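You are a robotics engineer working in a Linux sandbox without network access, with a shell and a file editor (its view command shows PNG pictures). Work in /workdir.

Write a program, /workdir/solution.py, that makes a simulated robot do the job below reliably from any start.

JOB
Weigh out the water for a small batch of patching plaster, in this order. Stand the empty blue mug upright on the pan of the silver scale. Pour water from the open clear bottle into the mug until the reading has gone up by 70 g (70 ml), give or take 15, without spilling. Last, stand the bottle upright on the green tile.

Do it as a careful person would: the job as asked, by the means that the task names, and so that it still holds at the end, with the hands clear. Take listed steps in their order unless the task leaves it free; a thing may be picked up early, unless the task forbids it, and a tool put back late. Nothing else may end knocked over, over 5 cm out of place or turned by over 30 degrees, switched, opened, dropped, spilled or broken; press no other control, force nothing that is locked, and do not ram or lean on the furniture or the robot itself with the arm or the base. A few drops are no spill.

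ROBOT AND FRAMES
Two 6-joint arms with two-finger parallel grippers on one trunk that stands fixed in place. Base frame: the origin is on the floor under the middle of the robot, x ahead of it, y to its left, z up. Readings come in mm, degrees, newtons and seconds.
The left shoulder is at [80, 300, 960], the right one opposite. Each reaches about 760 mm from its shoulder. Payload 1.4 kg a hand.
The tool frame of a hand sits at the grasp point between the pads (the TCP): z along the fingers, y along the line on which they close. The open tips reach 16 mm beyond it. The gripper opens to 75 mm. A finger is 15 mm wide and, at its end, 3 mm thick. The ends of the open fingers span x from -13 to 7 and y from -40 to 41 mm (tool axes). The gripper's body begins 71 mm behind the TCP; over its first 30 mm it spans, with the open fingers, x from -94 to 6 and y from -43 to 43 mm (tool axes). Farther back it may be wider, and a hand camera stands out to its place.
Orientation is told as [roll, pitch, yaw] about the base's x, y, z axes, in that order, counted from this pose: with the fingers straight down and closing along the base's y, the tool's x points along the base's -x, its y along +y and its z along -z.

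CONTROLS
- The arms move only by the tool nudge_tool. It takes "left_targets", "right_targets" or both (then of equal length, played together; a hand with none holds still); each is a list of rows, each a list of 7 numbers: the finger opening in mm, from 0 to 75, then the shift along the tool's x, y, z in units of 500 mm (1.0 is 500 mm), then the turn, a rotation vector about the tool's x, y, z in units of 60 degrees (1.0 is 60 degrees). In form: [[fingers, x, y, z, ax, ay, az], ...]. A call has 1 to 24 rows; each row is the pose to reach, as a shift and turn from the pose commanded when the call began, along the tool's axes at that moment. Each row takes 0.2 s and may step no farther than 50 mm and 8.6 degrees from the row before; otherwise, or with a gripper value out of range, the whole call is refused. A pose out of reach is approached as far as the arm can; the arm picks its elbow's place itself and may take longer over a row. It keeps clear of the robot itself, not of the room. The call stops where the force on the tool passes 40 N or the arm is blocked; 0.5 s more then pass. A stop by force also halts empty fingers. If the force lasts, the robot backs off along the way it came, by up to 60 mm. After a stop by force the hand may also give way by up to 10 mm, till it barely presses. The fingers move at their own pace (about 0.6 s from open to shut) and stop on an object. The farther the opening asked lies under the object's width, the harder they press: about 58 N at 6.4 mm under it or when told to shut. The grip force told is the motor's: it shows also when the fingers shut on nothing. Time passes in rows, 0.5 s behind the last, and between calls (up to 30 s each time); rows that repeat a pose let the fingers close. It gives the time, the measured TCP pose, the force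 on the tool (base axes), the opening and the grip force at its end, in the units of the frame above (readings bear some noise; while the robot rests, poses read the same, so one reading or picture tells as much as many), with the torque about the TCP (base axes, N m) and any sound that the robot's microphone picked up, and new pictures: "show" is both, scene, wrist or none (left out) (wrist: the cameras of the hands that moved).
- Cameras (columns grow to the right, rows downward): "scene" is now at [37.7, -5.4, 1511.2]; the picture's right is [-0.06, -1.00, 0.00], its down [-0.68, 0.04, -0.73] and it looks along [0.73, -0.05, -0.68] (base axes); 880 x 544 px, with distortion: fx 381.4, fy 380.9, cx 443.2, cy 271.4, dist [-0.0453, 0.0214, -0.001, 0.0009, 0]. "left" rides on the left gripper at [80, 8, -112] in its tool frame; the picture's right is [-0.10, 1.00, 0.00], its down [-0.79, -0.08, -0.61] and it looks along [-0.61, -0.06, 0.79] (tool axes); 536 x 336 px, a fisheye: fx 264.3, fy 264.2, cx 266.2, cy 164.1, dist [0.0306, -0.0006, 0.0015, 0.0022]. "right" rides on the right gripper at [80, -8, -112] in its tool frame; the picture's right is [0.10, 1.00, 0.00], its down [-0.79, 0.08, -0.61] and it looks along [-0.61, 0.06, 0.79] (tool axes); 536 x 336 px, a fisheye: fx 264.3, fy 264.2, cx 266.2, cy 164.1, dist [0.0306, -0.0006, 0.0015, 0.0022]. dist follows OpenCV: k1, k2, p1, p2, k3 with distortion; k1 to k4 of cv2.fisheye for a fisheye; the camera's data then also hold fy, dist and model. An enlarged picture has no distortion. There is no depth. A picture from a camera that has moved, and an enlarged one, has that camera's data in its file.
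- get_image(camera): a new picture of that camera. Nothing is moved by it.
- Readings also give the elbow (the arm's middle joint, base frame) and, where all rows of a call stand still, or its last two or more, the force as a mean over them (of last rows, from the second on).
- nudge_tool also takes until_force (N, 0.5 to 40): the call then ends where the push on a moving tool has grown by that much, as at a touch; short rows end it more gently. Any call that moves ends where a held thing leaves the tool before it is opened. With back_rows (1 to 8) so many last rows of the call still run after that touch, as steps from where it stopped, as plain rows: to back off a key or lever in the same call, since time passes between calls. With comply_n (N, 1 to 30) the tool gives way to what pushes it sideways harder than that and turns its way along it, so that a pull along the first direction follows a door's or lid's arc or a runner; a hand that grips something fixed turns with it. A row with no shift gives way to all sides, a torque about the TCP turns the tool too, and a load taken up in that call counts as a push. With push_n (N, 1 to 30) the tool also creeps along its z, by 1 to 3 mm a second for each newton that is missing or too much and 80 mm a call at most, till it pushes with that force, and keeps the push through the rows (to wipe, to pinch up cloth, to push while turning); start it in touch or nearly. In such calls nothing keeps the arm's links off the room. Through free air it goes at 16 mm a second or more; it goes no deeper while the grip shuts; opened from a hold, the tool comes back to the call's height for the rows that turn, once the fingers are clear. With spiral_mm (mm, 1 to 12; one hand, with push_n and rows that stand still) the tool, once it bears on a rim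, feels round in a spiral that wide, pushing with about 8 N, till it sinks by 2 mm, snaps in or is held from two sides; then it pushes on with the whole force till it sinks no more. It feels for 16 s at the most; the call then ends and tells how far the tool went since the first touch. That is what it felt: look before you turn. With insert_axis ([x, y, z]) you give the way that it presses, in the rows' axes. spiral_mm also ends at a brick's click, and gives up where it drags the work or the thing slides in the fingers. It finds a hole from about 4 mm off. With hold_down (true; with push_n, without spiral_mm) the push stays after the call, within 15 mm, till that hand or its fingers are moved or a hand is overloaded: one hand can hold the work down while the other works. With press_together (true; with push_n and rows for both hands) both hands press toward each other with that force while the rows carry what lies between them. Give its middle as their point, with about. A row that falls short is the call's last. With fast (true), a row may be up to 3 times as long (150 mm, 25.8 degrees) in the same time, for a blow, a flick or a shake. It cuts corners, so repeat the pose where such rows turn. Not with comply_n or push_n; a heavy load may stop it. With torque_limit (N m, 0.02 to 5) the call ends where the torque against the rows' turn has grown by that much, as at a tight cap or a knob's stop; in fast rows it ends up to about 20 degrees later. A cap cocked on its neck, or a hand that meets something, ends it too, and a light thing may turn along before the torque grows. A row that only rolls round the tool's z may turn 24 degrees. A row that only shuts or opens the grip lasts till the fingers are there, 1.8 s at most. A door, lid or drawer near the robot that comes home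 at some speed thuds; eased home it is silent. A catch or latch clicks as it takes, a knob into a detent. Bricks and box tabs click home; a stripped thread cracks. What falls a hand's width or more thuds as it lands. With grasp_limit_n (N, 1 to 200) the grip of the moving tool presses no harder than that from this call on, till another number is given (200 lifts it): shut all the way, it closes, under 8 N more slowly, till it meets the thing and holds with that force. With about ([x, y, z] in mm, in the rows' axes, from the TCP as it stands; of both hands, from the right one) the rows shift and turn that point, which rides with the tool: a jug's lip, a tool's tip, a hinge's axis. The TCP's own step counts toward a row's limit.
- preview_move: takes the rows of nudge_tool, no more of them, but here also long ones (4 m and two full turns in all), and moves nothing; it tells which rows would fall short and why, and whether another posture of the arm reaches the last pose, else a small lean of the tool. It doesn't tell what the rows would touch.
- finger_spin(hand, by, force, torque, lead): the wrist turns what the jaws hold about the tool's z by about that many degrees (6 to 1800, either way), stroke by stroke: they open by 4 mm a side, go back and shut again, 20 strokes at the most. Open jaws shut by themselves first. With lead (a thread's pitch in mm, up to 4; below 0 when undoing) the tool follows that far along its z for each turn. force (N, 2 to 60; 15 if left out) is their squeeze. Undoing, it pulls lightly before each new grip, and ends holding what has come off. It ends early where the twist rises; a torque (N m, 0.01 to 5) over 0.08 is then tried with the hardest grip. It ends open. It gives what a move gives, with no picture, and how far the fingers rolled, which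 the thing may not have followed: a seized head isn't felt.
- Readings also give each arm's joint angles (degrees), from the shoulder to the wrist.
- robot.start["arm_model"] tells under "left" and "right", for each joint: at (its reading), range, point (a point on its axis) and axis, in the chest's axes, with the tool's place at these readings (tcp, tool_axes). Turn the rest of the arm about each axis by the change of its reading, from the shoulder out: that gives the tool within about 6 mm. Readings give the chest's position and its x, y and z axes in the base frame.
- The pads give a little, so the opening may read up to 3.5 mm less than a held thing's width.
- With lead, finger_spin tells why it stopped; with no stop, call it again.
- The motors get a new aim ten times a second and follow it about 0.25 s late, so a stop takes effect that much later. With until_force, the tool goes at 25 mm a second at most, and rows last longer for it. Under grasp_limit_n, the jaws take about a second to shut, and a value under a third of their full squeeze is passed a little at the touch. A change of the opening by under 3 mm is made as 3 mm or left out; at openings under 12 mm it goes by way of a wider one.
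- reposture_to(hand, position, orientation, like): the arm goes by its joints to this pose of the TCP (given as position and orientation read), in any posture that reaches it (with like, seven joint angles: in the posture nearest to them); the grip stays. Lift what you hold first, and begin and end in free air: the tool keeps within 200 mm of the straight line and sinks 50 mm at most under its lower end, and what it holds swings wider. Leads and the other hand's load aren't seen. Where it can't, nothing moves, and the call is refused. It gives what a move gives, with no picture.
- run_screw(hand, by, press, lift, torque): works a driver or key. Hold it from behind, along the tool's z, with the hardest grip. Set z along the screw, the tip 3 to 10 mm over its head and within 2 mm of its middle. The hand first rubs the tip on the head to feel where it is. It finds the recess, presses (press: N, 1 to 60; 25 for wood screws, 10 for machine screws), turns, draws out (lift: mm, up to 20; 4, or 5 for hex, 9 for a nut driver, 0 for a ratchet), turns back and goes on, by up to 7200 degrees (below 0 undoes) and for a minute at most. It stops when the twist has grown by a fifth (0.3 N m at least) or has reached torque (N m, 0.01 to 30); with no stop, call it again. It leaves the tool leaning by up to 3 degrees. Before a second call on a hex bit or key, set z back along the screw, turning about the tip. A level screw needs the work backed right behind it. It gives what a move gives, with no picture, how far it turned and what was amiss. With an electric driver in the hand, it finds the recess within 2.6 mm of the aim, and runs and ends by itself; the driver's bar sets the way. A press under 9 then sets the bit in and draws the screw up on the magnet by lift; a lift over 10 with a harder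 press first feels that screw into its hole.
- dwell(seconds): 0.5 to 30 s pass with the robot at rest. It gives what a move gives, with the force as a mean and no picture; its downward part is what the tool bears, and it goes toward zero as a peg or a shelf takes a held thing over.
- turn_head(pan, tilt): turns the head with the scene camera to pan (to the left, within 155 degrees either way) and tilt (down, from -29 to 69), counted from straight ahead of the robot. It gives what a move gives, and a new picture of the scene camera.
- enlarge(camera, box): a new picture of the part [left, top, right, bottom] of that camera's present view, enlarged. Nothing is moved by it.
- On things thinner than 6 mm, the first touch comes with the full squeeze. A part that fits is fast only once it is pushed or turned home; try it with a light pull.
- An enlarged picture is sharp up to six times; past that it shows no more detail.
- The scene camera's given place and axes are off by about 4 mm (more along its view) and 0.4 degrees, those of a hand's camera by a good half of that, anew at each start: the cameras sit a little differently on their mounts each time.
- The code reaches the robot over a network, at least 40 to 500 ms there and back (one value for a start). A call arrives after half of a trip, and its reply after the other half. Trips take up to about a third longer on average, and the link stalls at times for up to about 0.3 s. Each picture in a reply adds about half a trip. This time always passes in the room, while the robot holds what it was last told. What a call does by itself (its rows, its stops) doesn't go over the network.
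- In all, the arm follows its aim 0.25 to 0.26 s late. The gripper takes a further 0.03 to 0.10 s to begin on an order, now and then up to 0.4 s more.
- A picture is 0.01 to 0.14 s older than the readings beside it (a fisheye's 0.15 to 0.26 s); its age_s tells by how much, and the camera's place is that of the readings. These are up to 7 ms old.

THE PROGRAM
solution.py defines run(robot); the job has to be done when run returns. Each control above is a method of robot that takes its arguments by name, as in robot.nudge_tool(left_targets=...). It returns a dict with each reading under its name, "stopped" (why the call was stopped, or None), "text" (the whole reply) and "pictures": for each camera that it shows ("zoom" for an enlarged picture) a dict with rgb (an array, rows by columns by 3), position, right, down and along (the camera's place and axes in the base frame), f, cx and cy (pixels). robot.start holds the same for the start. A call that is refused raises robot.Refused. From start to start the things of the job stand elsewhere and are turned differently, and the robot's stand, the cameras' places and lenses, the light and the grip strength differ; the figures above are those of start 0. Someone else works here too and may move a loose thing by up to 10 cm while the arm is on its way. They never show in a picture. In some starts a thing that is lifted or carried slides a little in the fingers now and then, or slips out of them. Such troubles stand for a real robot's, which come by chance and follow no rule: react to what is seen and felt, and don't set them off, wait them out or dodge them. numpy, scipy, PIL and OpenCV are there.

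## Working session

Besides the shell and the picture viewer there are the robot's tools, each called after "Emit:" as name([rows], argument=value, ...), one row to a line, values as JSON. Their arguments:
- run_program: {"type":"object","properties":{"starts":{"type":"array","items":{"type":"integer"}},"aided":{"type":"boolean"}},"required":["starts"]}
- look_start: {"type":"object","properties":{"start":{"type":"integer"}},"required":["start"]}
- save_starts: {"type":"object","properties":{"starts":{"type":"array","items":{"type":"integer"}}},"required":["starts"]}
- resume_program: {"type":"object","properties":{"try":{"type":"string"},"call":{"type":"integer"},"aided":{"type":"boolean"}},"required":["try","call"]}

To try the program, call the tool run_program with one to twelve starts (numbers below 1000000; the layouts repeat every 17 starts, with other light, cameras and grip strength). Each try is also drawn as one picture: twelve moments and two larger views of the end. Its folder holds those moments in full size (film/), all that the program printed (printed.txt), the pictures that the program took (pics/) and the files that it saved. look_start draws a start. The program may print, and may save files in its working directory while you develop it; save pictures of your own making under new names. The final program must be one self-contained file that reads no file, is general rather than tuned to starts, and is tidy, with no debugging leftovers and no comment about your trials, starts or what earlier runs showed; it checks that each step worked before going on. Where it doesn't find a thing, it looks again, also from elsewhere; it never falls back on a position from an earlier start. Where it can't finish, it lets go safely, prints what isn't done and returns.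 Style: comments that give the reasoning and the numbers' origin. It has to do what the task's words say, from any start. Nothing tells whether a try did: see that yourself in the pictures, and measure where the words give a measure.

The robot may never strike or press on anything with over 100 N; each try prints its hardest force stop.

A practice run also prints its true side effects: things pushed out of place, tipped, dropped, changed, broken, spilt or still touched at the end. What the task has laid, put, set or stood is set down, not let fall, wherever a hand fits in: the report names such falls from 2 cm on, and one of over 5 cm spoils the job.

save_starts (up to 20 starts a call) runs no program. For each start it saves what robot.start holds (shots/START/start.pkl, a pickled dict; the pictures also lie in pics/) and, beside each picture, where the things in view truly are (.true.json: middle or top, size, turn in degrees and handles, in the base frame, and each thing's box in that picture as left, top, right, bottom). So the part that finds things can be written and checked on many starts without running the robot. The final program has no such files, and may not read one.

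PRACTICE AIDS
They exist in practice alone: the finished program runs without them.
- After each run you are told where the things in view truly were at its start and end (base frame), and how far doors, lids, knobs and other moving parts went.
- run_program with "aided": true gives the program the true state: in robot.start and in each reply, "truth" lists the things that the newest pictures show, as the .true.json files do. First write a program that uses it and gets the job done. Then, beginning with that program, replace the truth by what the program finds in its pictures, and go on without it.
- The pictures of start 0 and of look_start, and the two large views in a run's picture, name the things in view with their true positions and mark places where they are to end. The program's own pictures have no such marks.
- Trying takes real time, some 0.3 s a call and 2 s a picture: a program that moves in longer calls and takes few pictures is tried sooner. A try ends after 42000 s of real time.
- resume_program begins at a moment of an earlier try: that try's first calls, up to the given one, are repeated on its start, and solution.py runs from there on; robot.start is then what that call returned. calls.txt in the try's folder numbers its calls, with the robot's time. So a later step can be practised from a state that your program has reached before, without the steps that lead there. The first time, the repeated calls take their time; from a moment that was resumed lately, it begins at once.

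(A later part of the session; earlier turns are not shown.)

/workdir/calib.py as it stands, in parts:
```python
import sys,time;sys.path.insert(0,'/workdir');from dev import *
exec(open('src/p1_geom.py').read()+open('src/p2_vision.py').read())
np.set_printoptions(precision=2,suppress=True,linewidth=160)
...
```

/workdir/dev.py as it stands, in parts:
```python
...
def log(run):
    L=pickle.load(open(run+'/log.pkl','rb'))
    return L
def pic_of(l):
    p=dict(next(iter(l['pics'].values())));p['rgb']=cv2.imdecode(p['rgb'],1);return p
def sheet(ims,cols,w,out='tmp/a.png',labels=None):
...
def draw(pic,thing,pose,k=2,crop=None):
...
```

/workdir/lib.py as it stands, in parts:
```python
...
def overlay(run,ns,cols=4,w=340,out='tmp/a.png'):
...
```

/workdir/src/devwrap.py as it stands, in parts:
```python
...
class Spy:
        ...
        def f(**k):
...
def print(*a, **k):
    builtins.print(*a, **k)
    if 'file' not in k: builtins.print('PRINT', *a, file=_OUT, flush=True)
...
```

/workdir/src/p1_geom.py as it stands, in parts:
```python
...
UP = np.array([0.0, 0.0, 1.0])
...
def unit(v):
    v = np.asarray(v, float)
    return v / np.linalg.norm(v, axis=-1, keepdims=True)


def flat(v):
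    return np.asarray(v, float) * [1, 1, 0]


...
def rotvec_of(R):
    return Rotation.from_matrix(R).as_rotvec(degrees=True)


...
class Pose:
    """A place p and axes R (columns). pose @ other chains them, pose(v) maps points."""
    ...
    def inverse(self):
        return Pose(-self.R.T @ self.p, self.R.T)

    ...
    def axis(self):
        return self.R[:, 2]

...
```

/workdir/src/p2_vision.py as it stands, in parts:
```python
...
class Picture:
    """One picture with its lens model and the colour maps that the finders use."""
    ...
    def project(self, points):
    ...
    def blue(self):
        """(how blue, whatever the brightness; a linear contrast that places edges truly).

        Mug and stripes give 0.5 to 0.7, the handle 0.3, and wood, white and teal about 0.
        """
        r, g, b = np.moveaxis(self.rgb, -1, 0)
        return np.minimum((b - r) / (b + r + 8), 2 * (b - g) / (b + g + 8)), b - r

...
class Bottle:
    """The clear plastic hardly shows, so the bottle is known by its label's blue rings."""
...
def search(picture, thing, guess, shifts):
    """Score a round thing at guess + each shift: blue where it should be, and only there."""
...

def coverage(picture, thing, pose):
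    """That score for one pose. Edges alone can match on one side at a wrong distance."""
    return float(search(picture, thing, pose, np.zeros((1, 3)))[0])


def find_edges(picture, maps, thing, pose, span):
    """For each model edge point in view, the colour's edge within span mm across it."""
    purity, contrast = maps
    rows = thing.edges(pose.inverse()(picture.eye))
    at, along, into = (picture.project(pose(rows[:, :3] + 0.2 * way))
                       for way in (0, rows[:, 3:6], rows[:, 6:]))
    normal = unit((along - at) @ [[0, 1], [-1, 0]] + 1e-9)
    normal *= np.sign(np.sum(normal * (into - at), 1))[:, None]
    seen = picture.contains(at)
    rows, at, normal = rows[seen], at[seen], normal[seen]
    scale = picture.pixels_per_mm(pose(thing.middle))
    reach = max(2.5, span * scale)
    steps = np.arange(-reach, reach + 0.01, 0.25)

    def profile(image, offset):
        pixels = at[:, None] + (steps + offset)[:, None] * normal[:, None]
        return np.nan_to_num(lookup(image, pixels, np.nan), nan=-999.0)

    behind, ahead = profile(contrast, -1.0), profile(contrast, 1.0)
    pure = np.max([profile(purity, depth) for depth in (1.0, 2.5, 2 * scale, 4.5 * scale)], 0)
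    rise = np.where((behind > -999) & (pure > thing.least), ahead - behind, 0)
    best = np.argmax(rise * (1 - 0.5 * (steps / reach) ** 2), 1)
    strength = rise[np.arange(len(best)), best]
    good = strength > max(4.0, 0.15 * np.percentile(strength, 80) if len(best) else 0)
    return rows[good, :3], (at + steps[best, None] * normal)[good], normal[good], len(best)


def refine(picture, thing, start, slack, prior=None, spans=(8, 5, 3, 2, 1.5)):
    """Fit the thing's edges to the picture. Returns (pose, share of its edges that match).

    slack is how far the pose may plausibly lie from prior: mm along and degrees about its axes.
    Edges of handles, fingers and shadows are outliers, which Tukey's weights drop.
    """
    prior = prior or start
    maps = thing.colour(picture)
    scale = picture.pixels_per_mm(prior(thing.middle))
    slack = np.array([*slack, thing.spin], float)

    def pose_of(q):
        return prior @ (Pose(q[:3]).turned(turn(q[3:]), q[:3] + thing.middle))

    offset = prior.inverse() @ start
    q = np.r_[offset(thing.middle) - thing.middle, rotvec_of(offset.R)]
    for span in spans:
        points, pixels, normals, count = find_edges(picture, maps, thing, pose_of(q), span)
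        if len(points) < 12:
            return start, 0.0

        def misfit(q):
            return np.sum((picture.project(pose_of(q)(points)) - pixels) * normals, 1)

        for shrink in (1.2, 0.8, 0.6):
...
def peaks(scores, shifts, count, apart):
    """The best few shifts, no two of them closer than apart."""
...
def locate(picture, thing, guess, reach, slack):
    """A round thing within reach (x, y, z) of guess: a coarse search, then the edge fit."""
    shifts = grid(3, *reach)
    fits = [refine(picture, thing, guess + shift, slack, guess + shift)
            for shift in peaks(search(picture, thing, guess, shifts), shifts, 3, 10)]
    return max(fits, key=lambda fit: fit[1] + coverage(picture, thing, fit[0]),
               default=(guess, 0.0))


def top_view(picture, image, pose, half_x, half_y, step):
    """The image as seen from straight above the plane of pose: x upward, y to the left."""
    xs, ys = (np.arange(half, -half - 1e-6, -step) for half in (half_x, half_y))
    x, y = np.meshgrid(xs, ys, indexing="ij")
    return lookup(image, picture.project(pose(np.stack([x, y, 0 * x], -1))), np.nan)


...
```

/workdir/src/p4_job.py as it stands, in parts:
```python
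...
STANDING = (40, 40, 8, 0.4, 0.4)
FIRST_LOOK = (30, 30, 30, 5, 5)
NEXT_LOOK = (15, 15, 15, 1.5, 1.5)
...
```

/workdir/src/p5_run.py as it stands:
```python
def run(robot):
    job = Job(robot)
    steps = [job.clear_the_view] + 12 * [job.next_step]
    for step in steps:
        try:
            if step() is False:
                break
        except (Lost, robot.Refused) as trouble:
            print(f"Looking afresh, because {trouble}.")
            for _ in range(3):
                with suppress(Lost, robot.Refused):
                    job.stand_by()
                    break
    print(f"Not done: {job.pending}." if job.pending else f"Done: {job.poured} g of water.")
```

```bash
cd /workdir && rm -f tmp/a.png; sed -n '/^5[89] t\|^6[0-9] t/,+2p' runs/008_start1/dev.txt | grep -v Display | cut -c1-170 | tail -22; grep -A12 -m1 PRINT runs/008_start1/dev.txt | grep -v Display| cut -c1-170; grep "look/zoom" runs/008_start3/dev.txt | head -4 | cut -c1-150; grep "zoom Bottle" runs/008_start7/dev.txt | head -14 | cut -c1-150; python - <<'E'
from lib import *
A=log('runs/008_start1');B=log('runs/008_start3');C=log('runs/008_start7')
print([(l['n'],l['truth']['mug']['centre']) for l in B[6:14]])
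print([(l['n'],l['truth']['water bottle']['centre'],l['truth']['water bottle']['tilt']) for l in A[60:71]])
n=[l['n'] for l in B if 'look' in l['tag']][0]
overlay(A+B+C,[70,len(A)+n,len(A)+13,len(A)+len(B)+69,len(A)+len(B)+72],cols=5,w=290)
E
```

```text
58 t 76.1 next_step/pick_bottle/approach/settle/move r 4 [ 684.6 -291.6  986.7] F [-10.1  -0.4  -1.2] w 75.0 0.1 q [83. -8. 86.  4.]
    59 pick_bottle/approach/look/zoom Bottle [ 681.6 -280.1  897.7] axis [ 0.1 -4.9] tilt 4.9 q 0.68 err [6.8 1.7 2.4] truetilt 0
60 t 77.4 next_step/pick_bottle/approach/settle/move r 1 [ 685.6 -288.8  988.2] F [-3.5 -1.4  0.8] w 75.0 0.0 q [83. -8. 86.  4.]
62 t 81.0 next_step/pick_bottle/lift/fingers r 5 [ 686.5 -288.3  989.5] F [-0.3  0.   1.5] w 54.9 16.5 q [83. -9. 86.  4.]
63 t 82.5 next_step/pick_bottle/lift/bear r 4 [ 691.  -288.5  993. ] F [-0.7 -1.2  0.9] w 54.9 16.1 q [ 84. -11.  86.   4.]
64 t 84.0 next_step/pick_bottle/lift/move r 4 [ 691.5 -289.2 1003.7] F [ 2.1 -0.1 -3. ] w 54.9 16.0 q [80. -6. 86.  4.]
68 t 86.5 next_step/pour/move r 3 [ 694.1 -288.9 1029.6] F [-0.5 -0.3 -3.3] w 56.8 26.7 q [74.  0. 86.  4.]
69 t 89.8 next_step/pour/move r 13 [ 688.2 -123.6 1122. ] F [6.6 0.8 1.3] w 55.3 16.5 q [28. 33. 75. -1.]
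    70 pour/check_hold/zoom DentedBottle [ 681.3 -119.  1029.4] axis [ 1.8 -3.6] tilt 4.0 q 0.00 err [-1.7  2.  37.2] truetilt 16
PRINT Looking afresh, because row 1 steps farther than a row can; nothing moved.
    71 place/check_hold/zoom DentedBottle [ 706.  -104.2  998.5] axis [-11.7 -10.4] tilt 15.8 q 0.92 err [0.5 5.3 2.8] truetilt 16
72 t 94.8 stand_by/place/move r 15 [ 673.9 -285.2 1121.7] F [5.7 0.4 0.2] w 55.3 15.6 q [37. 39. 84.  2.]
    73 place/check_hold/zoom DentedBottle [ 681.1 -273.1  996.4] axis [-7.7 -5.7] tilt 9.6 q 0.96 err [4.3 3.4 2.1] truetilt 9
74 t 97.4 stand_by/place/settle/move r 8 [ 681.9 -287.4 1062.5] F [1.7 0.4 0.9] w 55.3 15.3 q [45. 34. 85.  2.]
75 t 98.5 stand_by/place/settle/move r 2 [ 688.6 -288.9 1036.6] F [ 1.2  0.7 -0.9] w 55.3 16.2 q [42. 35. 85.  2.]
76 t 99.4 stand_by/place/settle/move r 1 [ 690.1 -289.3 1041.7] F [-8.1  0.8 -5.4] w 55.3 15.8 q [40. 36. 85.  2.]
    77 place/check_hold/zoom DentedBottle [ 682.3 -278.3  916.4] axis [-1.1 -5.1] tilt 5.2 q 0.93 err [4.4 2.2 1. ] truetilt 2
78 t 100.9 stand_by/place/set_down r 2 [ 690.2 -290.  1036. ] F [ 9.6 -0.1  2.3] w 55.3 16.0 q [42. 36. 85.  2.]
79 t 102.0 stand_by/place/set_down r 2 [ 690.5 -290.2 1032.6] F [4.  0.3 0.2] w 55.3 16.3 q [42. 35. 85.  2.]
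80 t 103.1 stand_by/place/set_down r 2 [ 690.6 -291.4 1023.4] F [-4.2  0.9 -4.4] w 55.3 15.8 q [44. 34. 85.  2.]
81 t 104.2 stand_by/place/set_down r 2 [ 693.1 -291.2 1023.3] F [9.5 0.7 3.2] w 55.3 16.6 q [46. 32. 85.  2.]
82 t 105.3 stand_by/place/set_down r 2 [ 694.3 -291.2 1022.4] F [5.8 0.3 0.9] w 55.4 16.2 q [47. 30. 85.  2.]
    9 pick_mug/look/zoom Mug [421.  251.9 873. ] axis [4.2 0.6] tilt 4.2 q 0.61 err [ 13.4  -2.3 -21.6] truetilt 0
    13 pick_mug/approach/look/zoom Mug [409.6 259.2 882.1] axis [4.3 0. ] tilt 4.3 q 0.78 err [  2.1   4.5 -12.5] truetilt 0
    21 pick_mug/look/zoom Mug [423.  250.5 872.3] axis [4.  0.8] tilt 4.1 q 0.61 err [ 15.3  -3.6 -22.3] truetilt 0
    24 pick_mug/approach/look/zoom Mug [412.6 257.  881.1] axis [4.6 0.2] tilt 4.6 q 0.73 err [  5.4   2.4 -13.6] truetilt 0
    48 find/spot/<genexpr>/inspect/zoom Bottle [ 633.3 -115.7  899.3] axis [-0.1  0.1] tilt 0.2 q 0.79 err [4.1 5.5 4.3] truetilt 0
    50 pick_bottle/look/zoom Bottle [ 628.1 -109.5  916. ] axis [-2.5 -0.5] tilt 2.5 q 0.88 err [-5.1 10.7 20.9] truetilt 0
    53 pick_bottle/approach/look/zoom Bottle [ 628.4 -112.6  913.5] axis [-2.8 -0.5] tilt 2.8 q 0.88 err [-5.2  7.6 18.4] truetilt 0
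    56 pick_bottle/approach/look/zoom Bottle [ 629.3 -115.   912.9] axis [-2.8 -0.5] tilt 2.8 q 0.86 err [-4.4  5.2 17.8] truetilt 0
    58 pick_bottle/approach/look/zoom Bottle [ 629.1 -115.5  913.1] axis [-2.8 -0.5] tilt 2.9 q 0.88 err [-4.7  4.7 18. ] truetilt 0
    61 pick_bottle/approach/look/zoom Bottle [ 631.4 -115.3  913. ] axis [-3.1 -0.8] tilt 3.2 q 0.64 err [-2.9  4.4 17.9] truetilt 0
    64 pick_bottle/approach/look/zoom Bottle [ 631.7 -117.3  911. ] axis [-3.4 -0.4] tilt 3.5 q 0.58 err [-3.1  3.  15.8] truetilt 0
    69 pick_bottle/approach/look/zoom Bottle [ 633.6 -116.9  912.7] axis [-4.  -0.7] tilt 4.1 q 0.47 err [-2.1  2.9 17.5] truetilt 0
    72 pick_bottle/approach/look/zoom Bottle [677.8 -95.6 915.7] axis [-4.1 -0.8] tilt 4.2 q 0.13 err [41.9 24.1 20.4] truetilt 0
    82 find/spot/<genexpr>/inspect/zoom Bottle [ 633.1 -115.6  899.5] axis [-0.1  0.1] tilt 0.1 q 0.78 err [3.9 5.5 4.5] truetilt 0
    84 pick_bottle/look/zoom Bottle [ 628.6 -110.2  916.3] axis [-2.7 -0.3] tilt 2.7 q 0.89 err [-4.8 10.4 21.2] truetilt 0
    89 pick_bottle/approach/look/zoom Bottle [ 628.6 -112.9  913.1] axis [-2.8 -0.5] tilt 2.9 q 0.88 err [-5.1  7.3 18. ] truetilt 0
    91 pick_bottle/approach/look/zoom Bottle [ 629.4 -114.8  913.3] axis [-2.9 -0.6] tilt 3.0 q 0.86 err [-4.5  5.2 18.1] truetilt 0
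    93 pick_bottle/approach/look/zoom Bottle [ 628.7 -115.2  913.4] axis [-2.8 -0.6] tilt 2.9 q 0.86 err [-5.   4.9 18.3] truetilt 0
[(7, [403.0, 272.0, 942.0]), (8, [403.0, 272.0, 942.0]), (9, [403.0, 272.0, 942.0]), (10, [403.0, 272.0, 942.0]), (11, [403.0, 272.0, 942.0]), (12, [403.0, 272.0, 942.0]), (13, [403.0, 272.0, 942.0]), (14, [403.0, 272.0, 942.0])]
[(61, [675.0, -290.0, 991.0], 0), (62, [675.0, -291.0, 991.0], 0), (63, [679.0, -291.0, 994.0], 1), (64, [680.0, -291.0, 1003.0], 0), (65, [680.0, -291.0, 1004.0], 0), (66, [680.0, -291.0, 1004.0], 0), (67, [680.0, -291.0, 1004.0], 0), (68, [687.0, -290.0, 996.0], 16), (69, [686.0, -127.0, 1088.0], 16), (70, [686.0, -127.0, 1088.0], 16), (71, [686.0, -127.0, 1088.0], 16)]
```

View /workdir/tmp/a.png

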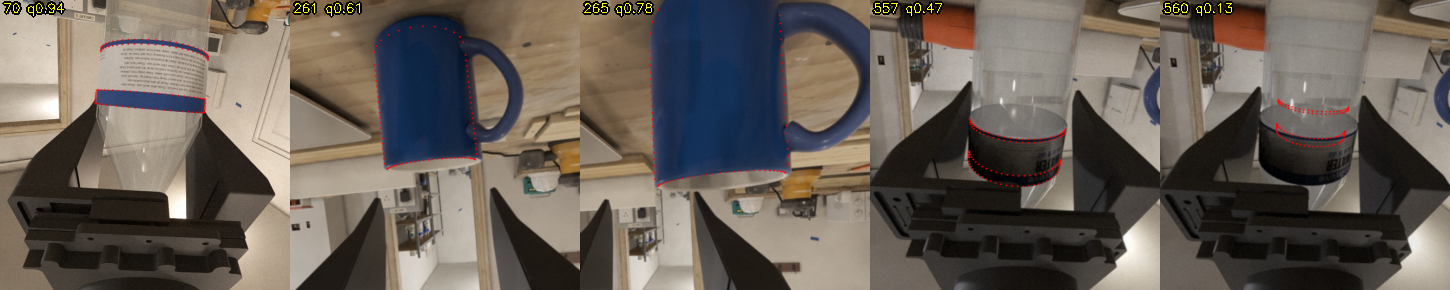

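```bash
cd /workdir && rm -f tmp/a.png; python - <<'E'
from lib import *
B=log('runs/008_start3');C=log('runs/008_start7')
l=B[8];p=Picture(pic_of(l));f=l['fits'][-1];g=Pose(f[1],f[2]);view=unit(flat(g.p-p.eye))
for d in (0,-6,-12,-18):
    q,s=refine(p,Mug,g+view*d,FIRST_LOOK);print(d,q.p,q.axis[:2]*57.3,'%.2f %.2f'%(s,coverage(p,Mug,q)))
im=draw(p,Mug,g,k=2,crop=65);
ims=[im]
l=C[71];p=Picture(pic_of(l));f=C[68]['fits'][-1];g=Pose(f[1],f[2])
c=p.project(g([-30,-10,112])).astype(int);print(c)
for dx in (-50,0,50):
  print(np.array([p.rgb[c[1]+dy,c[0]+dx] for dy in range(-52,60,6)]).round().astype(int).T)
x=np.clip((p.data['rgb']/255.)**0.5*255*1.3,0,255).astype(np.uint8)
ims.append(x[c[1]-130:c[1]+130,c[0]-130:c[0]+130])
ims.append(np.repeat(np.clip(p.blue()[0]*400+60,0,255)[c[1]-130:c[1]+130,c[0]-130:c[0]+130,None],3,2))
sheet(ims,3,420)
E
```

```text
0 [407.1 257.1 875.9] [4.2 0. ] 0.71 0.79
-6 [407.1 257.  875.8] [4.3 0. ] 0.71 0.79
-12 [407.1 257.  875.9] [4.3 0. ] 0.71 0.79
-18 [407.1 257.  875.8] [4.4 0. ] 0.71 0.79
[273 296]
[[ 47  53  56  51  46  38  29  28  25  21  18  18   8   1   1 106  93  24  23]
 [ 49  50  52  49  42  34  26  26  20  16  15  13   9   2   3 103  90  20  19]
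 [ 54  51  48  44  38  31  22  22  18  14  10  11   9   4   6  97  84  16  17]]
[[109 109  23  70  64  54  59  51  45  43  39  37  36  29   4   6   5 118  42]
 [103 106  30  66  59  49  53  47  41  39  34  32  31  27   5   5   7 115  38]
 [101 105  45  60  53  44  48  41  33  32  28  28  27  25  13  13  11 110  35]]
[[112 114  21  74  64  64  49  40  50  36  11  12  40  23  23  28 113 104 114]
 [108 112  29  70  62  60  48  40  47  33  11  10  39  22  22  27 109 101 109]
 [106 110  45  64  56  56  46  39  43  30   9  10  37  28  23  29 103  93 101]]
```

View /workdir/tmp/a.png

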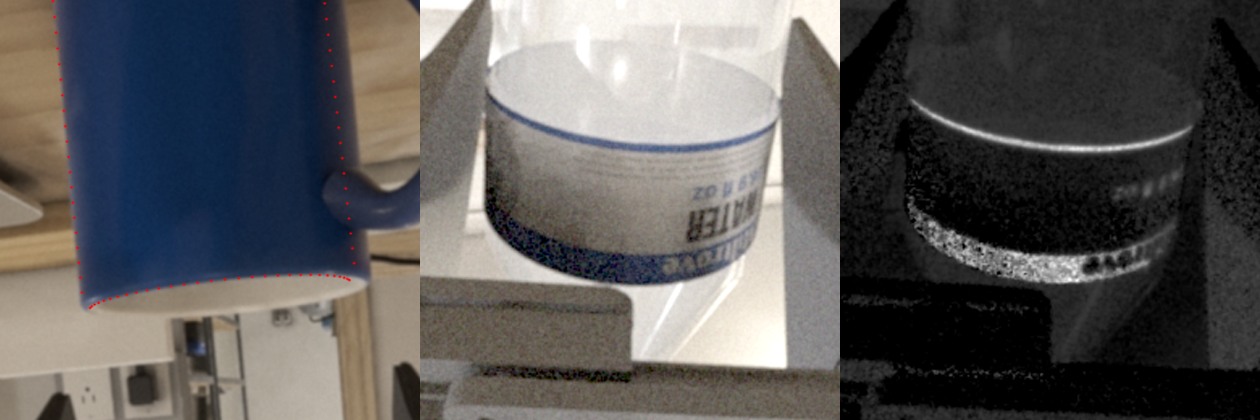

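```bash
cd /workdir && python - <<'E'
s=open('src/p2_vision.py').read()
i=s.index('def coverage(');j=s.index('def find_edges(');s=s[:i]+s[j:]
i=s.index("    fits = [refine(picture, thing, guess + shift");j=s.index("def top_view(")
s=s[:i]+'''    starts = [guess + shift for shift in peaks(search(picture, thing, guess, shifts), shifts, 3, 10)]
    return max((refine(picture, thing, start, slack) for start in [guess, *starts]),
               key=lambda fit: fit[1])


'''+s[j:]
s=s.replace("def refine(picture, thing, start, slack, prior=None, spans=(8, 5, 3, 2, 1.5)):","def refine(picture, thing, start, slack):")
s=s.replace("lie from prior:","lie from start:").replace("    prior = prior or start\n","").replace("prior(thing.middle))","start(thing.middle))").replace("return prior @ (Pose(q[:3])","return start @ (Pose(q[:3])")
s=s.replace('''    offset = prior.inverse() @ start
    q = np.r_[offset(thing.middle) - thing.middle, rotvec_of(offset.R)]
    for span in spans:''','''    q = np.zeros(6)
    for span in (8, 8, 6, 4, 3, 2, 1.5):''')
open('src/p2_vision.py','w').write(s)
E
cat > t_bot.py <<'E'
from lib import *
import sys
for run in sys.argv[1:]:
    L=log(run);R={}
    for l in L:
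        if l.get('fits') and 'Bottle' in l['fits'][0][0] and l['name']=='enlarge':
            kind=[k for k in ('inspect','look','check_hold') if k in l['tag']][0]
            if kind=='check_hold' and l['n']%3: continue
            p=Picture(pic_of(l));f=max(l['fits'],key=lambda f:f[3]);g=Pose(f[1],f[2]);th=globals()[f[0]]
            if f[3]<0.3: continue
            row=[]
            for col in (Picture.blue,Picture.dark_blue):
                Bottle.colour=col
                q,s=locate(p,th,g+[2,2,2],(30,30,0),STANDING) if kind=='inspect' else locate(p,th,g+[3,-3,3],(42,42,15),NEXT_LOOK) if kind=='look' else refine(p,th,g+[1,1,1],th.play)
                row+=[100*s,*(q(96*UP)-l['truth']['water bottle']['centre'])]
            R.setdefault(kind,[]).append(row)
    for k,v in R.items():
        v=np.array(v);print(run[5:],k.ljust(10),len(v),*['| q %.0f min %.0f err %s sd %s'%(np.median(v[:,o]),v[:,o].min(),np.median(v[:,o+1:o+4],0),v[:,o+1:o+4].std(0)) for o in (0,4)])
E
python t_bot.py runs/007_start0 runs/008_*
```

```text
007_start0 inspect    2 | q 71 min 68 err [-1.  -3.6  8.7] sd [0.5 0.3 0. ] | q 71 min 67 err [-0.4 -3.8  8. ] sd [0.  0.2 0.5]
007_start0 look       5 | q 91 min 75 err [ 1.9  1.9 10.7] sd [1.2 2.  1. ] | q 91 min 73 err [ 1.6  1.9 10.5] sd [1.2 2.  1. ]
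008_start1 inspect    3 | q 79 min 74 err [ 7.  -2.4 -4. ] sd [0.5 0.1 0.3] | q 79 min 74 err [ 7.2 -2.3 -3.9] sd [0.2 0.1 0.2]
008_start1 look       12 | q 79 min 61 err [6.9 0.5 0.5] sd [0.8 2.  1.8] | q 78 min 61 err [6.5 0.5 0.2] sd [0.7 2.  1.7]
008_start1 check_hold 2 | q 71 min 69 err [2.6 3.  1.2] sd [1.2 0.4 2.5] | q 71 min 70 err [2.6 2.9 1.2] sd [1.1 0.3 2.6]
008_start3 inspect    2 | q 63 min 58 err [ 9.3  0.5 -0.7] sd [0.3 0.  0.3] | q 63 min 58 err [ 9.6  0.5 -0.9] sd [0.8 0.1 0.9]
008_start3 look       6 | q 89 min 68 err [11.6  1.7 -1.1] sd [0.8 1.2 1.4] | q 89 min 69 err [11.2  1.6 -1.2] sd [0.7 1.2 1.3]
008_start3 check_hold 2 | q 72 min 71 err [12.7  6.7  2.9] sd [1.  3.2 0.2] | q 76 min 74 err [12.7  6.7  3. ] sd [1.2 3.1 0. ]
008_start4 inspect    2 | q 72 min 70 err [ 4.8 -2.1 -3. ] sd [0.5 1.  0.4] | q 72 min 70 err [ 5.  -2.1 -3.2] sd [0.6 1.  0.5]
008_start4 look       6 | q 83 min 71 err [ 9.7  2.6 -7.4] sd [0.6 2.5 2.7] | q 83 min 72 err [ 9.3  2.5 -7.5] sd [0.7 2.5 2.7]
008_start4 check_hold 4 | q 67 min 62 err [11.3  5.3 -2.7] sd [2.1 3.9 0.5] | q 68 min 62 err [11.5  5.4 -2.5] sd [2.1 4.1 0.5]
008_start5 inspect    2 | q 73 min 69 err [0.2 2.4 3.3] sd [0.9 0.7 0.8] | q 73 min 70 err [0.3 2.4 3.2] sd [0.7 0.6 0.7]
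008_start5 look       5 | q 79 min 70 err [ 2.4 -0.7  2.7] sd [0.7 2.2 0.3] | q 79 min 70 err [ 2.1 -0.8  2.5] sd [0.7 2.2 0.2]
008_start5 check_hold 32 | q 80 min 74 err [3.6 5.8 5.1] sd [0.7 1.8 0.9] | q 82 min 75 err [3.2 5.4 5.1] sd [0.7 1.7 0.8]
008_start7 inspect    3 | q 78 min 71 err [3.3 5.6 5.1] sd [0.3 0.8 0.6] | q 79 min 70 err [2.8 5.8 5.5] sd [0.6 0.8 0.9]
008_start7 look       14 | q 85 min 48 err [-4.5  4.8 18. ] sd [1.3 2.5 1.5] | q 86 min 47 err [-4.8  4.7 17.8] sd [1.  2.6 1.6]
008_start7 check_hold 6 | q 64 min 58 err [-0.   5.6 18.4] sd [1.2 1.4 1.1] | q 65 min 60 err [-0.4  5.4 17.6] sd [1.  1.5 0.9]
```

```bash
cd /workdir && ls && cat build.sh && wc -l src/*.py && cat src/p1_geom.py src/p2_vision.py
```

```text
__pycache__
build.sh
calib.py
dev.py
kin_test.py
lib.py
mont.py
pics
runs
shots
solution.py
src
start0
summ.py
t_bot.py
t_move.py
t_mug.py
tab.py
tags.py
tmp
#!/bin/bash
cd /workdir; cat src/p[1-4]*.py ${1:-src/p5_run.py} src/devwrap.py > solution.py; python -m py_compile solution.py
   75 src/base.py
   58 src/devwrap.py
   29 src/exp1.py
   19 src/exp2.py
   33 src/exp3.py
  111 src/p1_geom.py
  342 src/p2_vision.py
  169 src/p3_robot.py
  452 src/p4_job.py
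   16 src/p5_run.py
 1304 total
from contextlib import suppress

import cv2
import numpy as np
from scipy.ndimage import map_coordinates
from scipy.spatial.transform import Rotation

UP = np.array([0.0, 0.0, 1.0])
X, Y, Z = np.eye(3)

# The things, in mm. Heights count from a thing's own foot.
WORKTOP = 895.0                     # only where searches begin: the fits measure the height
MUG_H, MUG_R, MUG_FOOT_R = 95.0, 40.0, 38.0   # it tapers from the rim to the foot
MUG_WALL_R = 38.4                   # middle of the rim, where blue meets white
BOTTLE_R, BOTTLE_H, MOUTH_R = 32.5, 192.0, 13.0
STRIPES = ((97.5, 99.5), (120.4, 127.5))      # the label's two blue rings
TILE = (151.4, 75.5, 8.0)
DISPLAY = (24.2, 60.4)              # the scale's green window, flush with the pan
SCALE_H = 18.0
PAN_FROM_DISPLAY = np.array([104.0, 0.0, 0.0])

# The bottle is held just under its label, from a little above: the hand's camera, which
# hangs below the fingers, then clears the worktop by 25 mm.
BOTTLE_GRIP_HEIGHT, BOTTLE_DIP = 90.0, 20.0


# ---------------------------------------------------------------- geometry

def norm(v):
    return float(np.linalg.norm(v))


def unit(v):
    v = np.asarray(v, float)
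    return v / np.linalg.norm(v, axis=-1, keepdims=True)


def flat(v):
    return np.asarray(v, float) * [1, 1, 0]


def level(azimuth):
    return np.array([np.cos(np.radians(azimuth)), np.sin(np.radians(azimuth)), 0.0])


def azimuth_of(v):
    return float(np.degrees(np.arctan2(v[1], v[0])))


def wrap(angle):
    return (angle + 180.0) % 360.0 - 180.0


def turn(rotvec):
    return Rotation.from_rotvec(rotvec, degrees=True).as_matrix()


def rotvec_of(R):
    return Rotation.from_matrix(R).as_rotvec(degrees=True)


def angle_between(a, b):
    return float(np.degrees(np.arctan2(norm(np.cross(a, b)), np.dot(a, b))))


def swing(a, b):
    """The smallest turn that takes direction a to direction b."""
    axis = np.cross(a, b)
    return turn(axis / (norm(axis) + 1e-12) * angle_between(a, b))


class Pose:
    """A place p and axes R (columns). pose @ other chains them, pose(v) maps points."""

    def __init__(self, p, R=np.eye(3)):
        self.p, self.R = np.array(p, float), np.array(R, float)

    def __call__(self, points):
        return self.p + np.asarray(points, float) @ self.R.T

    def __matmul__(self, other):
        return Pose(self(other.p), self.R @ other.R)

    def __add__(self, shift):
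        return Pose(self.p + shift, self.R)

    def __sub__(self, shift):
        return Pose(self.p - shift, self.R)

    def inverse(self):
        return Pose(-self.R.T @ self.p, self.R.T)

    def turned(self, R, about):
        return Pose(about + R @ (self.p - about), R @ self.R)

    @property
    def axis(self):
        return self.R[:, 2]

    @property
    def tilt(self):
        return angle_between(self.axis, UP)


def hand_axes(azimuth, dip):
    """Fingers pointing along azimuth and dip degrees below level, closing level."""
    z = level(azimuth) * np.cos(np.radians(dip)) - UP * np.sin(np.radians(dip))
    y = level(azimuth + 90)
    return np.column_stack([np.cross(y, z), y, z])


# ---------------------------------------------------------------- pictures

class Picture:
    """One picture with its lens model and the colour maps that the finders use."""

    def __init__(self, data):
        self.data = data
        self.eye = np.asarray(data["position"], float)
        self.axes = np.column_stack([data["right"], data["down"], data["along"]])
        self.rgb = cv2.GaussianBlur(data["rgb"].astype(np.float32), (0, 0), 0.6)

    def project(self, points):
        data = self.data
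        x, y, z = np.moveaxis((np.asarray(points, float) - self.eye) @ self.axes, -1, 0)
        if data.get("model") == "fisheye":
            r = np.hypot(x, y) + 1e-9
            t = np.arctan2(r, z)
            s = t * np.polyval([*data["dist"][::-1], 1.0], t * t) / r
            x, y = x * s, y * s
        else:
            z = np.maximum(z, 1.0)
            x, y = x / z, y / z
            if "dist" in data:
                k1, k2, p1, p2, k3 = data["dist"]
                r2 = x * x + y * y
                s = 1 + k1 * r2 + k2 * r2 ** 2 + k3 * r2 ** 3
                x, y = (x * s + 2 * p1 * x * y + p2 * (r2 + 2 * x * x),
                        y * s + p1 * (r2 + 2 * y * y) + 2 * p2 * x * y)
        return np.stack([data["cx"] + data["f"] * x,
                         data["cy"] + data.get("fy", data["f"]) * y], -1)

    def contains(self, pixels, margin=2):
        size = np.array(self.rgb.shape[1::-1])
        return np.all((pixels >= margin) & (pixels <= size - 1 - margin), -1)

    def pixels_per_mm(self, point):
        return self.data["f"] / norm(point - self.eye)

    def blue(self):
        """(how blue, whatever the brightness; a linear contrast that places edges truly).

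        Mug and stripes give 0.5 to 0.7, the handle 0.3, and wood, white and teal about 0.
        """
        r, g, b = np.moveaxis(self.rgb, -1, 0)
        return np.minimum((b - r) / (b + r + 8), 2 * (b - g) / (b + g + 8)), b - r

    def dark_blue(self):
        """The same for glaze, whose outline mirrors the room: it is not blue, but still dark."""
        purity, contrast = self.blue()
        return purity, contrast - self.rgb[..., 0]

    def green(self):
        """The same pair for green; being reckoned against red, it is low on all woods."""
        r, g, b = np.moveaxis(self.rgb, -1, 0)
        return np.log((g + 4) / (np.maximum(r, 0.9 * b) + 4)), g - r


def lookup(image, pixels, outside=0.0, order=1):
    return map_coordinates(image, [pixels[..., 1], pixels[..., 0]], order=order, cval=outside)


def arc(eye, radius, height, towards, count=25, far=False):
    """Edge points of a ring's near side as (place, tangent, way into the colour).

    towards is that way as (outward, upward). With far, it is the ring's other side.
    """
    half = np.arccos(min(radius / norm(flat(eye)), 1.0))
    a = np.linspace(-0.93, 0.93, count)
    a = np.arctan2(eye[1], eye[0]) + (np.pi + a * (np.pi - half) if far else a * half)
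    out = np.column_stack([np.cos(a), np.sin(a), 0 * a])
    return np.hstack([radius * out + height * UP, np.cross(UP, out),
                      towards[0] * out + towards[1] * UP])


def flanks(eye, radius, heights):
    """Edge points of a cylinder's two outlines."""
    half = np.degrees(np.arccos(min(radius / norm(flat(eye)), 1.0)))
    outs = [level(azimuth_of(eye) + side * half) for side in (-1, 1)]
    return np.array([[*(radius * out + h * UP), *UP, *-out] for out in outs for h in heights])


def on_wall(radius, angles, heights):
    """Points of a cylinder as (towards the eye, sideways, up)."""
    return [[*(radius * level(a))[:2], h] for a in angles for h in heights]


class Mug:
    """Blue outside, white inside; the pose is that of the middle of its foot."""
    name, kg, squeeze, gripped, released = "mug", 0.3, 200, (1.2, 16), 40
    play = (15, 5, 15, 6, 10)
    colour, least, middle, size, spin = Picture.dark_blue, 0.2, 70 * UP, 105.0, 0.01
    inside = on_wall(MUG_R - 1, (-62, -45, -20, 20, 45, 62), (30, 50, 70, 88))
    outside = ([[0, s * (MUG_R + 7), h] for s in (-1, 1) for h in (40, 60, 85)]
               + on_wall(MUG_R, (-50, -25, 0, 25, 50), (MUG_H + 8,)))

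    @staticmethod
    def edges(eye):
        parts = [flanks(eye, np.interp(h, (10, 90), (MUG_FOOT_R, MUG_R)), [h])
                 for h in np.linspace(10, 90, 20)]
        parts += [arc(eye, MUG_FOOT_R - 1, 1.5, (-0.3, 1), 12),
                  arc(eye, MUG_WALL_R, MUG_H, (1, -0.5) if eye[2] > MUG_H + 30 else (0, -1), 30)]
        if eye[2] > MUG_H + 60:
            parts.append(arc(eye, MUG_WALL_R, MUG_H, (1, 0), 10, far=True))
        return np.vstack(parts)


class Bottle:
    """The clear plastic hardly shows, so the bottle is known by its label's blue rings."""
    name, kg, squeeze, gripped, released = "bottle", 0.2, 20, (45, 68), 75
    play = (4, 3, 20, 3, 6)
    colour, least, middle, size, spin = Picture.blue, 0.15, 112 * UP, 100.0, 0.01
    inside = on_wall(BOTTLE_R, np.linspace(-66, 66, 11), (124,))
    outside = (on_wall(BOTTLE_R, np.linspace(-50, 50, 5), (111, 135))
               + [[0, s * (BOTTLE_R + 7), 124] for s in (-1, 1)] * 2)

    @staticmethod
    def edges(eye):
        rings = [arc(eye, BOTTLE_R, h, (0, way))
                 for stripe in STRIPES for h, way in zip(stripe, (1, -1))]
        return np.vstack(rings + [flanks(eye, BOTTLE_R, np.linspace(121.5, 126.5, 6))])


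class DentedBottle(Bottle):
    """The bottle between the pads, which press on it along y and dent it by a few mm."""

    @staticmethod
    def edges(eye):
        rows = Bottle.edges(eye)
        dent = 0.06 * np.exp(-((rows[:, 2] - BOTTLE_GRIP_HEIGHT) / 40) ** 2)
        rows[:, :2] *= 1 + np.outer(dent, (0.5, -1))
        return rows


def rectangle(length, width):
    """Edge points of a level rectangle, coloured within."""
    rows = []
    for along, across, a, b in ((X, Y, length, width), (Y, X, width, length)):
        for side in (-1, 1):
            rows += [[*(t * a * along + side * b / 2 * across), *along, *(-side * across)]
                     for t in np.linspace(-0.45, 0.45, 20)]
    return np.array(rows)


class Tile:
    """The pose is that of the middle of its top."""
    name = "tile"
    colour, least, middle, size, spin = Picture.green, -0.05, 0 * UP, 110.0, 10.0

    @staticmethod
    def edges(eye):
        # The glaze runs half way down the sides, which shows where they face the eye.
        rows = rectangle(*TILE[:2])
        rows[np.einsum("ij,ij->i", eye - rows[:, :3], rows[:, 6:]) < 0, 2] -= TILE[2] / 2
        return rows


class Display:
    """The pose is that of the window's middle, with x pointing to the pan."""
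    name = "scale"
    colour, least, middle, size, spin = Picture.green, -0.15, 0 * UP, 55.0, 10.0

    @staticmethod
    def edges(eye):
        return rectangle(*DISPLAY)


def search(picture, thing, guess, shifts):
    """Score a round thing at guess + each shift: blue where it should be, and only there."""
    blue = np.clip(thing.colour(picture)[0] / (1.6 * thing.least + 0.05), 0, 1)
    feet = guess.p + shifts
    sideways = unit(np.cross(guess.axis, picture.eye - feet))
    frames = np.stack([np.cross(sideways, guess.axis), sideways,
                       np.broadcast_to(guess.axis, feet.shape)], 1)

    def share(points):
        pixels = picture.project(feet[:, None] + np.array(points) @ frames)
        in_view = np.maximum(picture.contains(pixels, 0).sum(1), 0.6 * len(points))
        return lookup(blue, pixels, order=0).sum(1) / in_view

    return share(thing.inside) - 1.5 * share(thing.outside)


def find_edges(picture, maps, thing, pose, span):
    """For each model edge point in view, the colour's edge within span mm across it."""
    purity, contrast = maps
    rows = thing.edges(pose.inverse()(picture.eye))
    at, along, into = (picture.project(pose(rows[:, :3] + 0.2 * way))
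                       for way in (0, rows[:, 3:6], rows[:, 6:]))
    normal = unit((along - at) @ [[0, 1], [-1, 0]] + 1e-9)
    normal *= np.sign(np.sum(normal * (into - at), 1))[:, None]
    seen = picture.contains(at)
    rows, at, normal = rows[seen], at[seen], normal[seen]
    scale = picture.pixels_per_mm(pose(thing.middle))
    reach = max(2.5, span * scale)
    steps = np.arange(-reach, reach + 0.01, 0.25)

    def profile(image, offset):
        pixels = at[:, None] + (steps + offset)[:, None] * normal[:, None]
        return np.nan_to_num(lookup(image, pixels, np.nan), nan=-999.0)

    behind, ahead = profile(contrast, -1.0), profile(contrast, 1.0)
    pure = np.max([profile(purity, depth) for depth in (1.0, 2.5, 2 * scale, 4.5 * scale)], 0)
    rise = np.where((behind > -999) & (pure > thing.least), ahead - behind, 0)
    best = np.argmax(rise * (1 - 0.5 * (steps / reach) ** 2), 1)
    strength = rise[np.arange(len(best)), best]
    good = strength > max(4.0, 0.15 * np.percentile(strength, 80) if len(best) else 0)
    return rows[good, :3], (at + steps[best, None] * normal)[good], normal[good], len(best)


def refine(picture, thing, start, slack):
    """Fit the thing's edges to the picture. Returns (pose, share of its edges that match).

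    slack is how far the pose may plausibly lie from start: mm along and degrees about its axes.
    Edges of handles, fingers and shadows are outliers, which Tukey's weights drop.
    """
    maps = thing.colour(picture)
    scale = picture.pixels_per_mm(start(thing.middle))
    slack = np.array([*slack, thing.spin], float)

    def pose_of(q):
        return start @ (Pose(q[:3]).turned(turn(q[3:]), q[:3] + thing.middle))

    q = np.zeros(6)
    for span in (8, 8, 6, 4, 3, 2, 1.5):
        points, pixels, normals, count = find_edges(picture, maps, thing, pose_of(q), span)
        if len(points) < 12:
            return start, 0.0

        def misfit(q):
            return np.sum((picture.project(pose_of(q)(points)) - pixels) * normals, 1)

        for shrink in (1.2, 0.8, 0.6):
            limit = max(1.5, shrink * span * scale)
            error = misfit(q)
            slope = np.column_stack([(misfit(q + 0.05 * e) - error) / 0.05 for e in np.eye(6)])
            weight = np.clip(1 - (error / limit) ** 2, 0, 1) ** 2 / (0.7 * limit) ** 2
            q = q - np.linalg.solve(slope.T @ (weight[:, None] * slope) + np.diag(slack ** -2),
                                    slope.T @ (weight * error) + q / slack ** 2)
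    matched = np.sum(np.abs(misfit(q)) < max(1.0, 0.6 * scale))
    return pose_of(q), matched / max(count, 50)


def grid(step, *half_widths):
    axes = [np.arange(-(h // step), h // step + 1) * step for h in half_widths]
    return np.stack(np.meshgrid(*axes, indexing="ij"), -1).reshape(-1, 3)


def peaks(scores, shifts, count, apart):
    """The best few shifts, no two of them closer than apart."""
    scores, found = scores.copy(), []
    while len(found) < count and scores.max() > 0.15:
        found.append(shifts[np.argmax(scores)])
        scores[np.linalg.norm(shifts - found[-1], axis=1) < apart] = -1
    return found


def locate(picture, thing, guess, reach, slack):
    """A round thing within reach (x, y, z) of guess: a coarse search, then the edge fit."""
    shifts = grid(3, *reach)
    starts = [guess + shift for shift in peaks(search(picture, thing, guess, shifts), shifts, 3, 10)]
    return max((refine(picture, thing, start, slack) for start in [guess, *starts]),
               key=lambda fit: fit[1])


def top_view(picture, image, pose, half_x, half_y, step):
    """The image as seen from straight above the plane of pose: x upward, y to the left."""
    xs, ys = (np.arange(half, -half - 1e-6, -step) for half in (half_x, half_y))
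    x, y = np.meshgrid(xs, ys, indexing="ij")
    return lookup(image, picture.project(pose(np.stack([x, y, 0 * x], -1))), np.nan)


def green_rectangles(picture, size, centre, reach, step):
    """Poses of green patches of about this size near centre, best first, x along size[0]."""
    view = top_view(picture, picture.green()[0], Pose(centre), reach[0], reach[1], step)
    view = np.nan_to_num(view, nan=-1.0)
    found = []
    # The camera's colour cast shifts all values, so several thresholds are tried.
    for threshold in np.arange(-0.16, 0.3, 0.04):
        mask = cv2.morphologyEx(np.uint8(view > threshold), cv2.MORPH_OPEN, np.ones((2, 2)))
        for contour in cv2.findContours(mask, cv2.RETR_LIST, cv2.CHAIN_APPROX_SIMPLE)[0]:
            corners = np.array(reach[:2]) - step * cv2.boxPoints(cv2.minAreaRect(contour))[:, ::-1]
            sides = sorted((corners[1] - corners[0], corners[2] - corners[1]), key=norm,
                           reverse=size[0] > size[1])
            lengths = np.array([norm(side) + step for side in sides])
            area = cv2.contourArea(cv2.convexHull(contour)) * step ** 2
            misfit = np.abs(np.log(lengths / size[:2])).sum() + 1 - area / np.prod(lengths)
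            if misfit < 0.9:
                heading = (azimuth_of(sides[0]) + 90) % 180 - 90    # away from the robot
                found.append((misfit, Pose(centre + [*corners.mean(0), 0], turn(UP * heading))))
    poses = []
    for _, pose in sorted(found, key=lambda item: item[0]):
        if all(norm(pose.p - other.p) > 25 for other in poses):
            poses.append(pose)
    return poses


def glyphs_in(picture, display):
    """The display's characters from left to right, each as a small patch of ink from 0 to 1."""
    view = top_view(picture, picture.rgb[..., 1], display,
                    DISPLAY[0] / 2 - 0.8, DISPLAY[1] / 2 - 1.2, 0.25)
    if np.isnan(view).any():
        return []
    paper = cv2.blur(cv2.dilate(view, np.ones((25, 25))), (25, 25))   # follows shadows
    ink = 1 - view / np.maximum(paper, 1)
    ink = np.clip(ink / max(np.percentile(ink, 97), 0.2), 0, 1)
    stats = cv2.connectedComponentsWithStats(np.uint8(ink > 0.55))[2][1:]
    patches = []
    for x, y, w, h, area in sorted(stats.tolist()):
        if area > 120:
            own = np.zeros((h, max(w, round(0.7 * h))), np.float32)
            left = (own.shape[1] - w) // 2
            own[:, left:left + w] = ink[y:y + h, x:x + w]
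            patches.append(cv2.resize(own, (7, 10), interpolation=cv2.INTER_AREA))
    return patches


# The display's bold sans-serif characters: ink from 0 to 9 in ten rows of seven.
GLYPHS = {
    "0": "0378730288588359403956920286782028678202866820286594038528857820488840",
    "1": "0378400588950063594000059400005940000594000059400005940044797437888885",
    "2": "1488851498689457303960000495000388200488300498300397200079766647888886",
    "3": "1478741487688456203860001485004785100478720000386661028768757851588851",
    "4": "0004861002897100677710384771175177147217717755885777888700017710001761",
    "5": "5888884695443268300007856630799898445214860000277651038679758842688741",
    "6": "0378851288679459402327823310798898279514957820286693038638857840378741",
    "7": "7888886555569700005930003861001782000496000178300029810004961000485000",
    "8": "1588851597469569303965951495169896148746848820287882028769636861588851",
    "9": "1689830696588288104958810396784169648988960243485341059459769711588620",
    "g": "1587475486368668202867710286681028658515862788686012128648525841588851",
}


def grams_in(picture, display):
    """The scale's reading, or None unless it is clearly some digits and a g."""
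    text = ""
    for patch in glyphs_in(picture, display):
        likeness, character = max((np.corrcoef(patch.ravel(), [int(v) for v in ink])[0, 1], name)
                                  for name, ink in GLYPHS.items())
        text += character if likeness > 0.8 else "?"    # unlike characters reach 0.75
    return int(text[:-1]) if text[:-1].isdigit() and text[-1] == "g" else None
```

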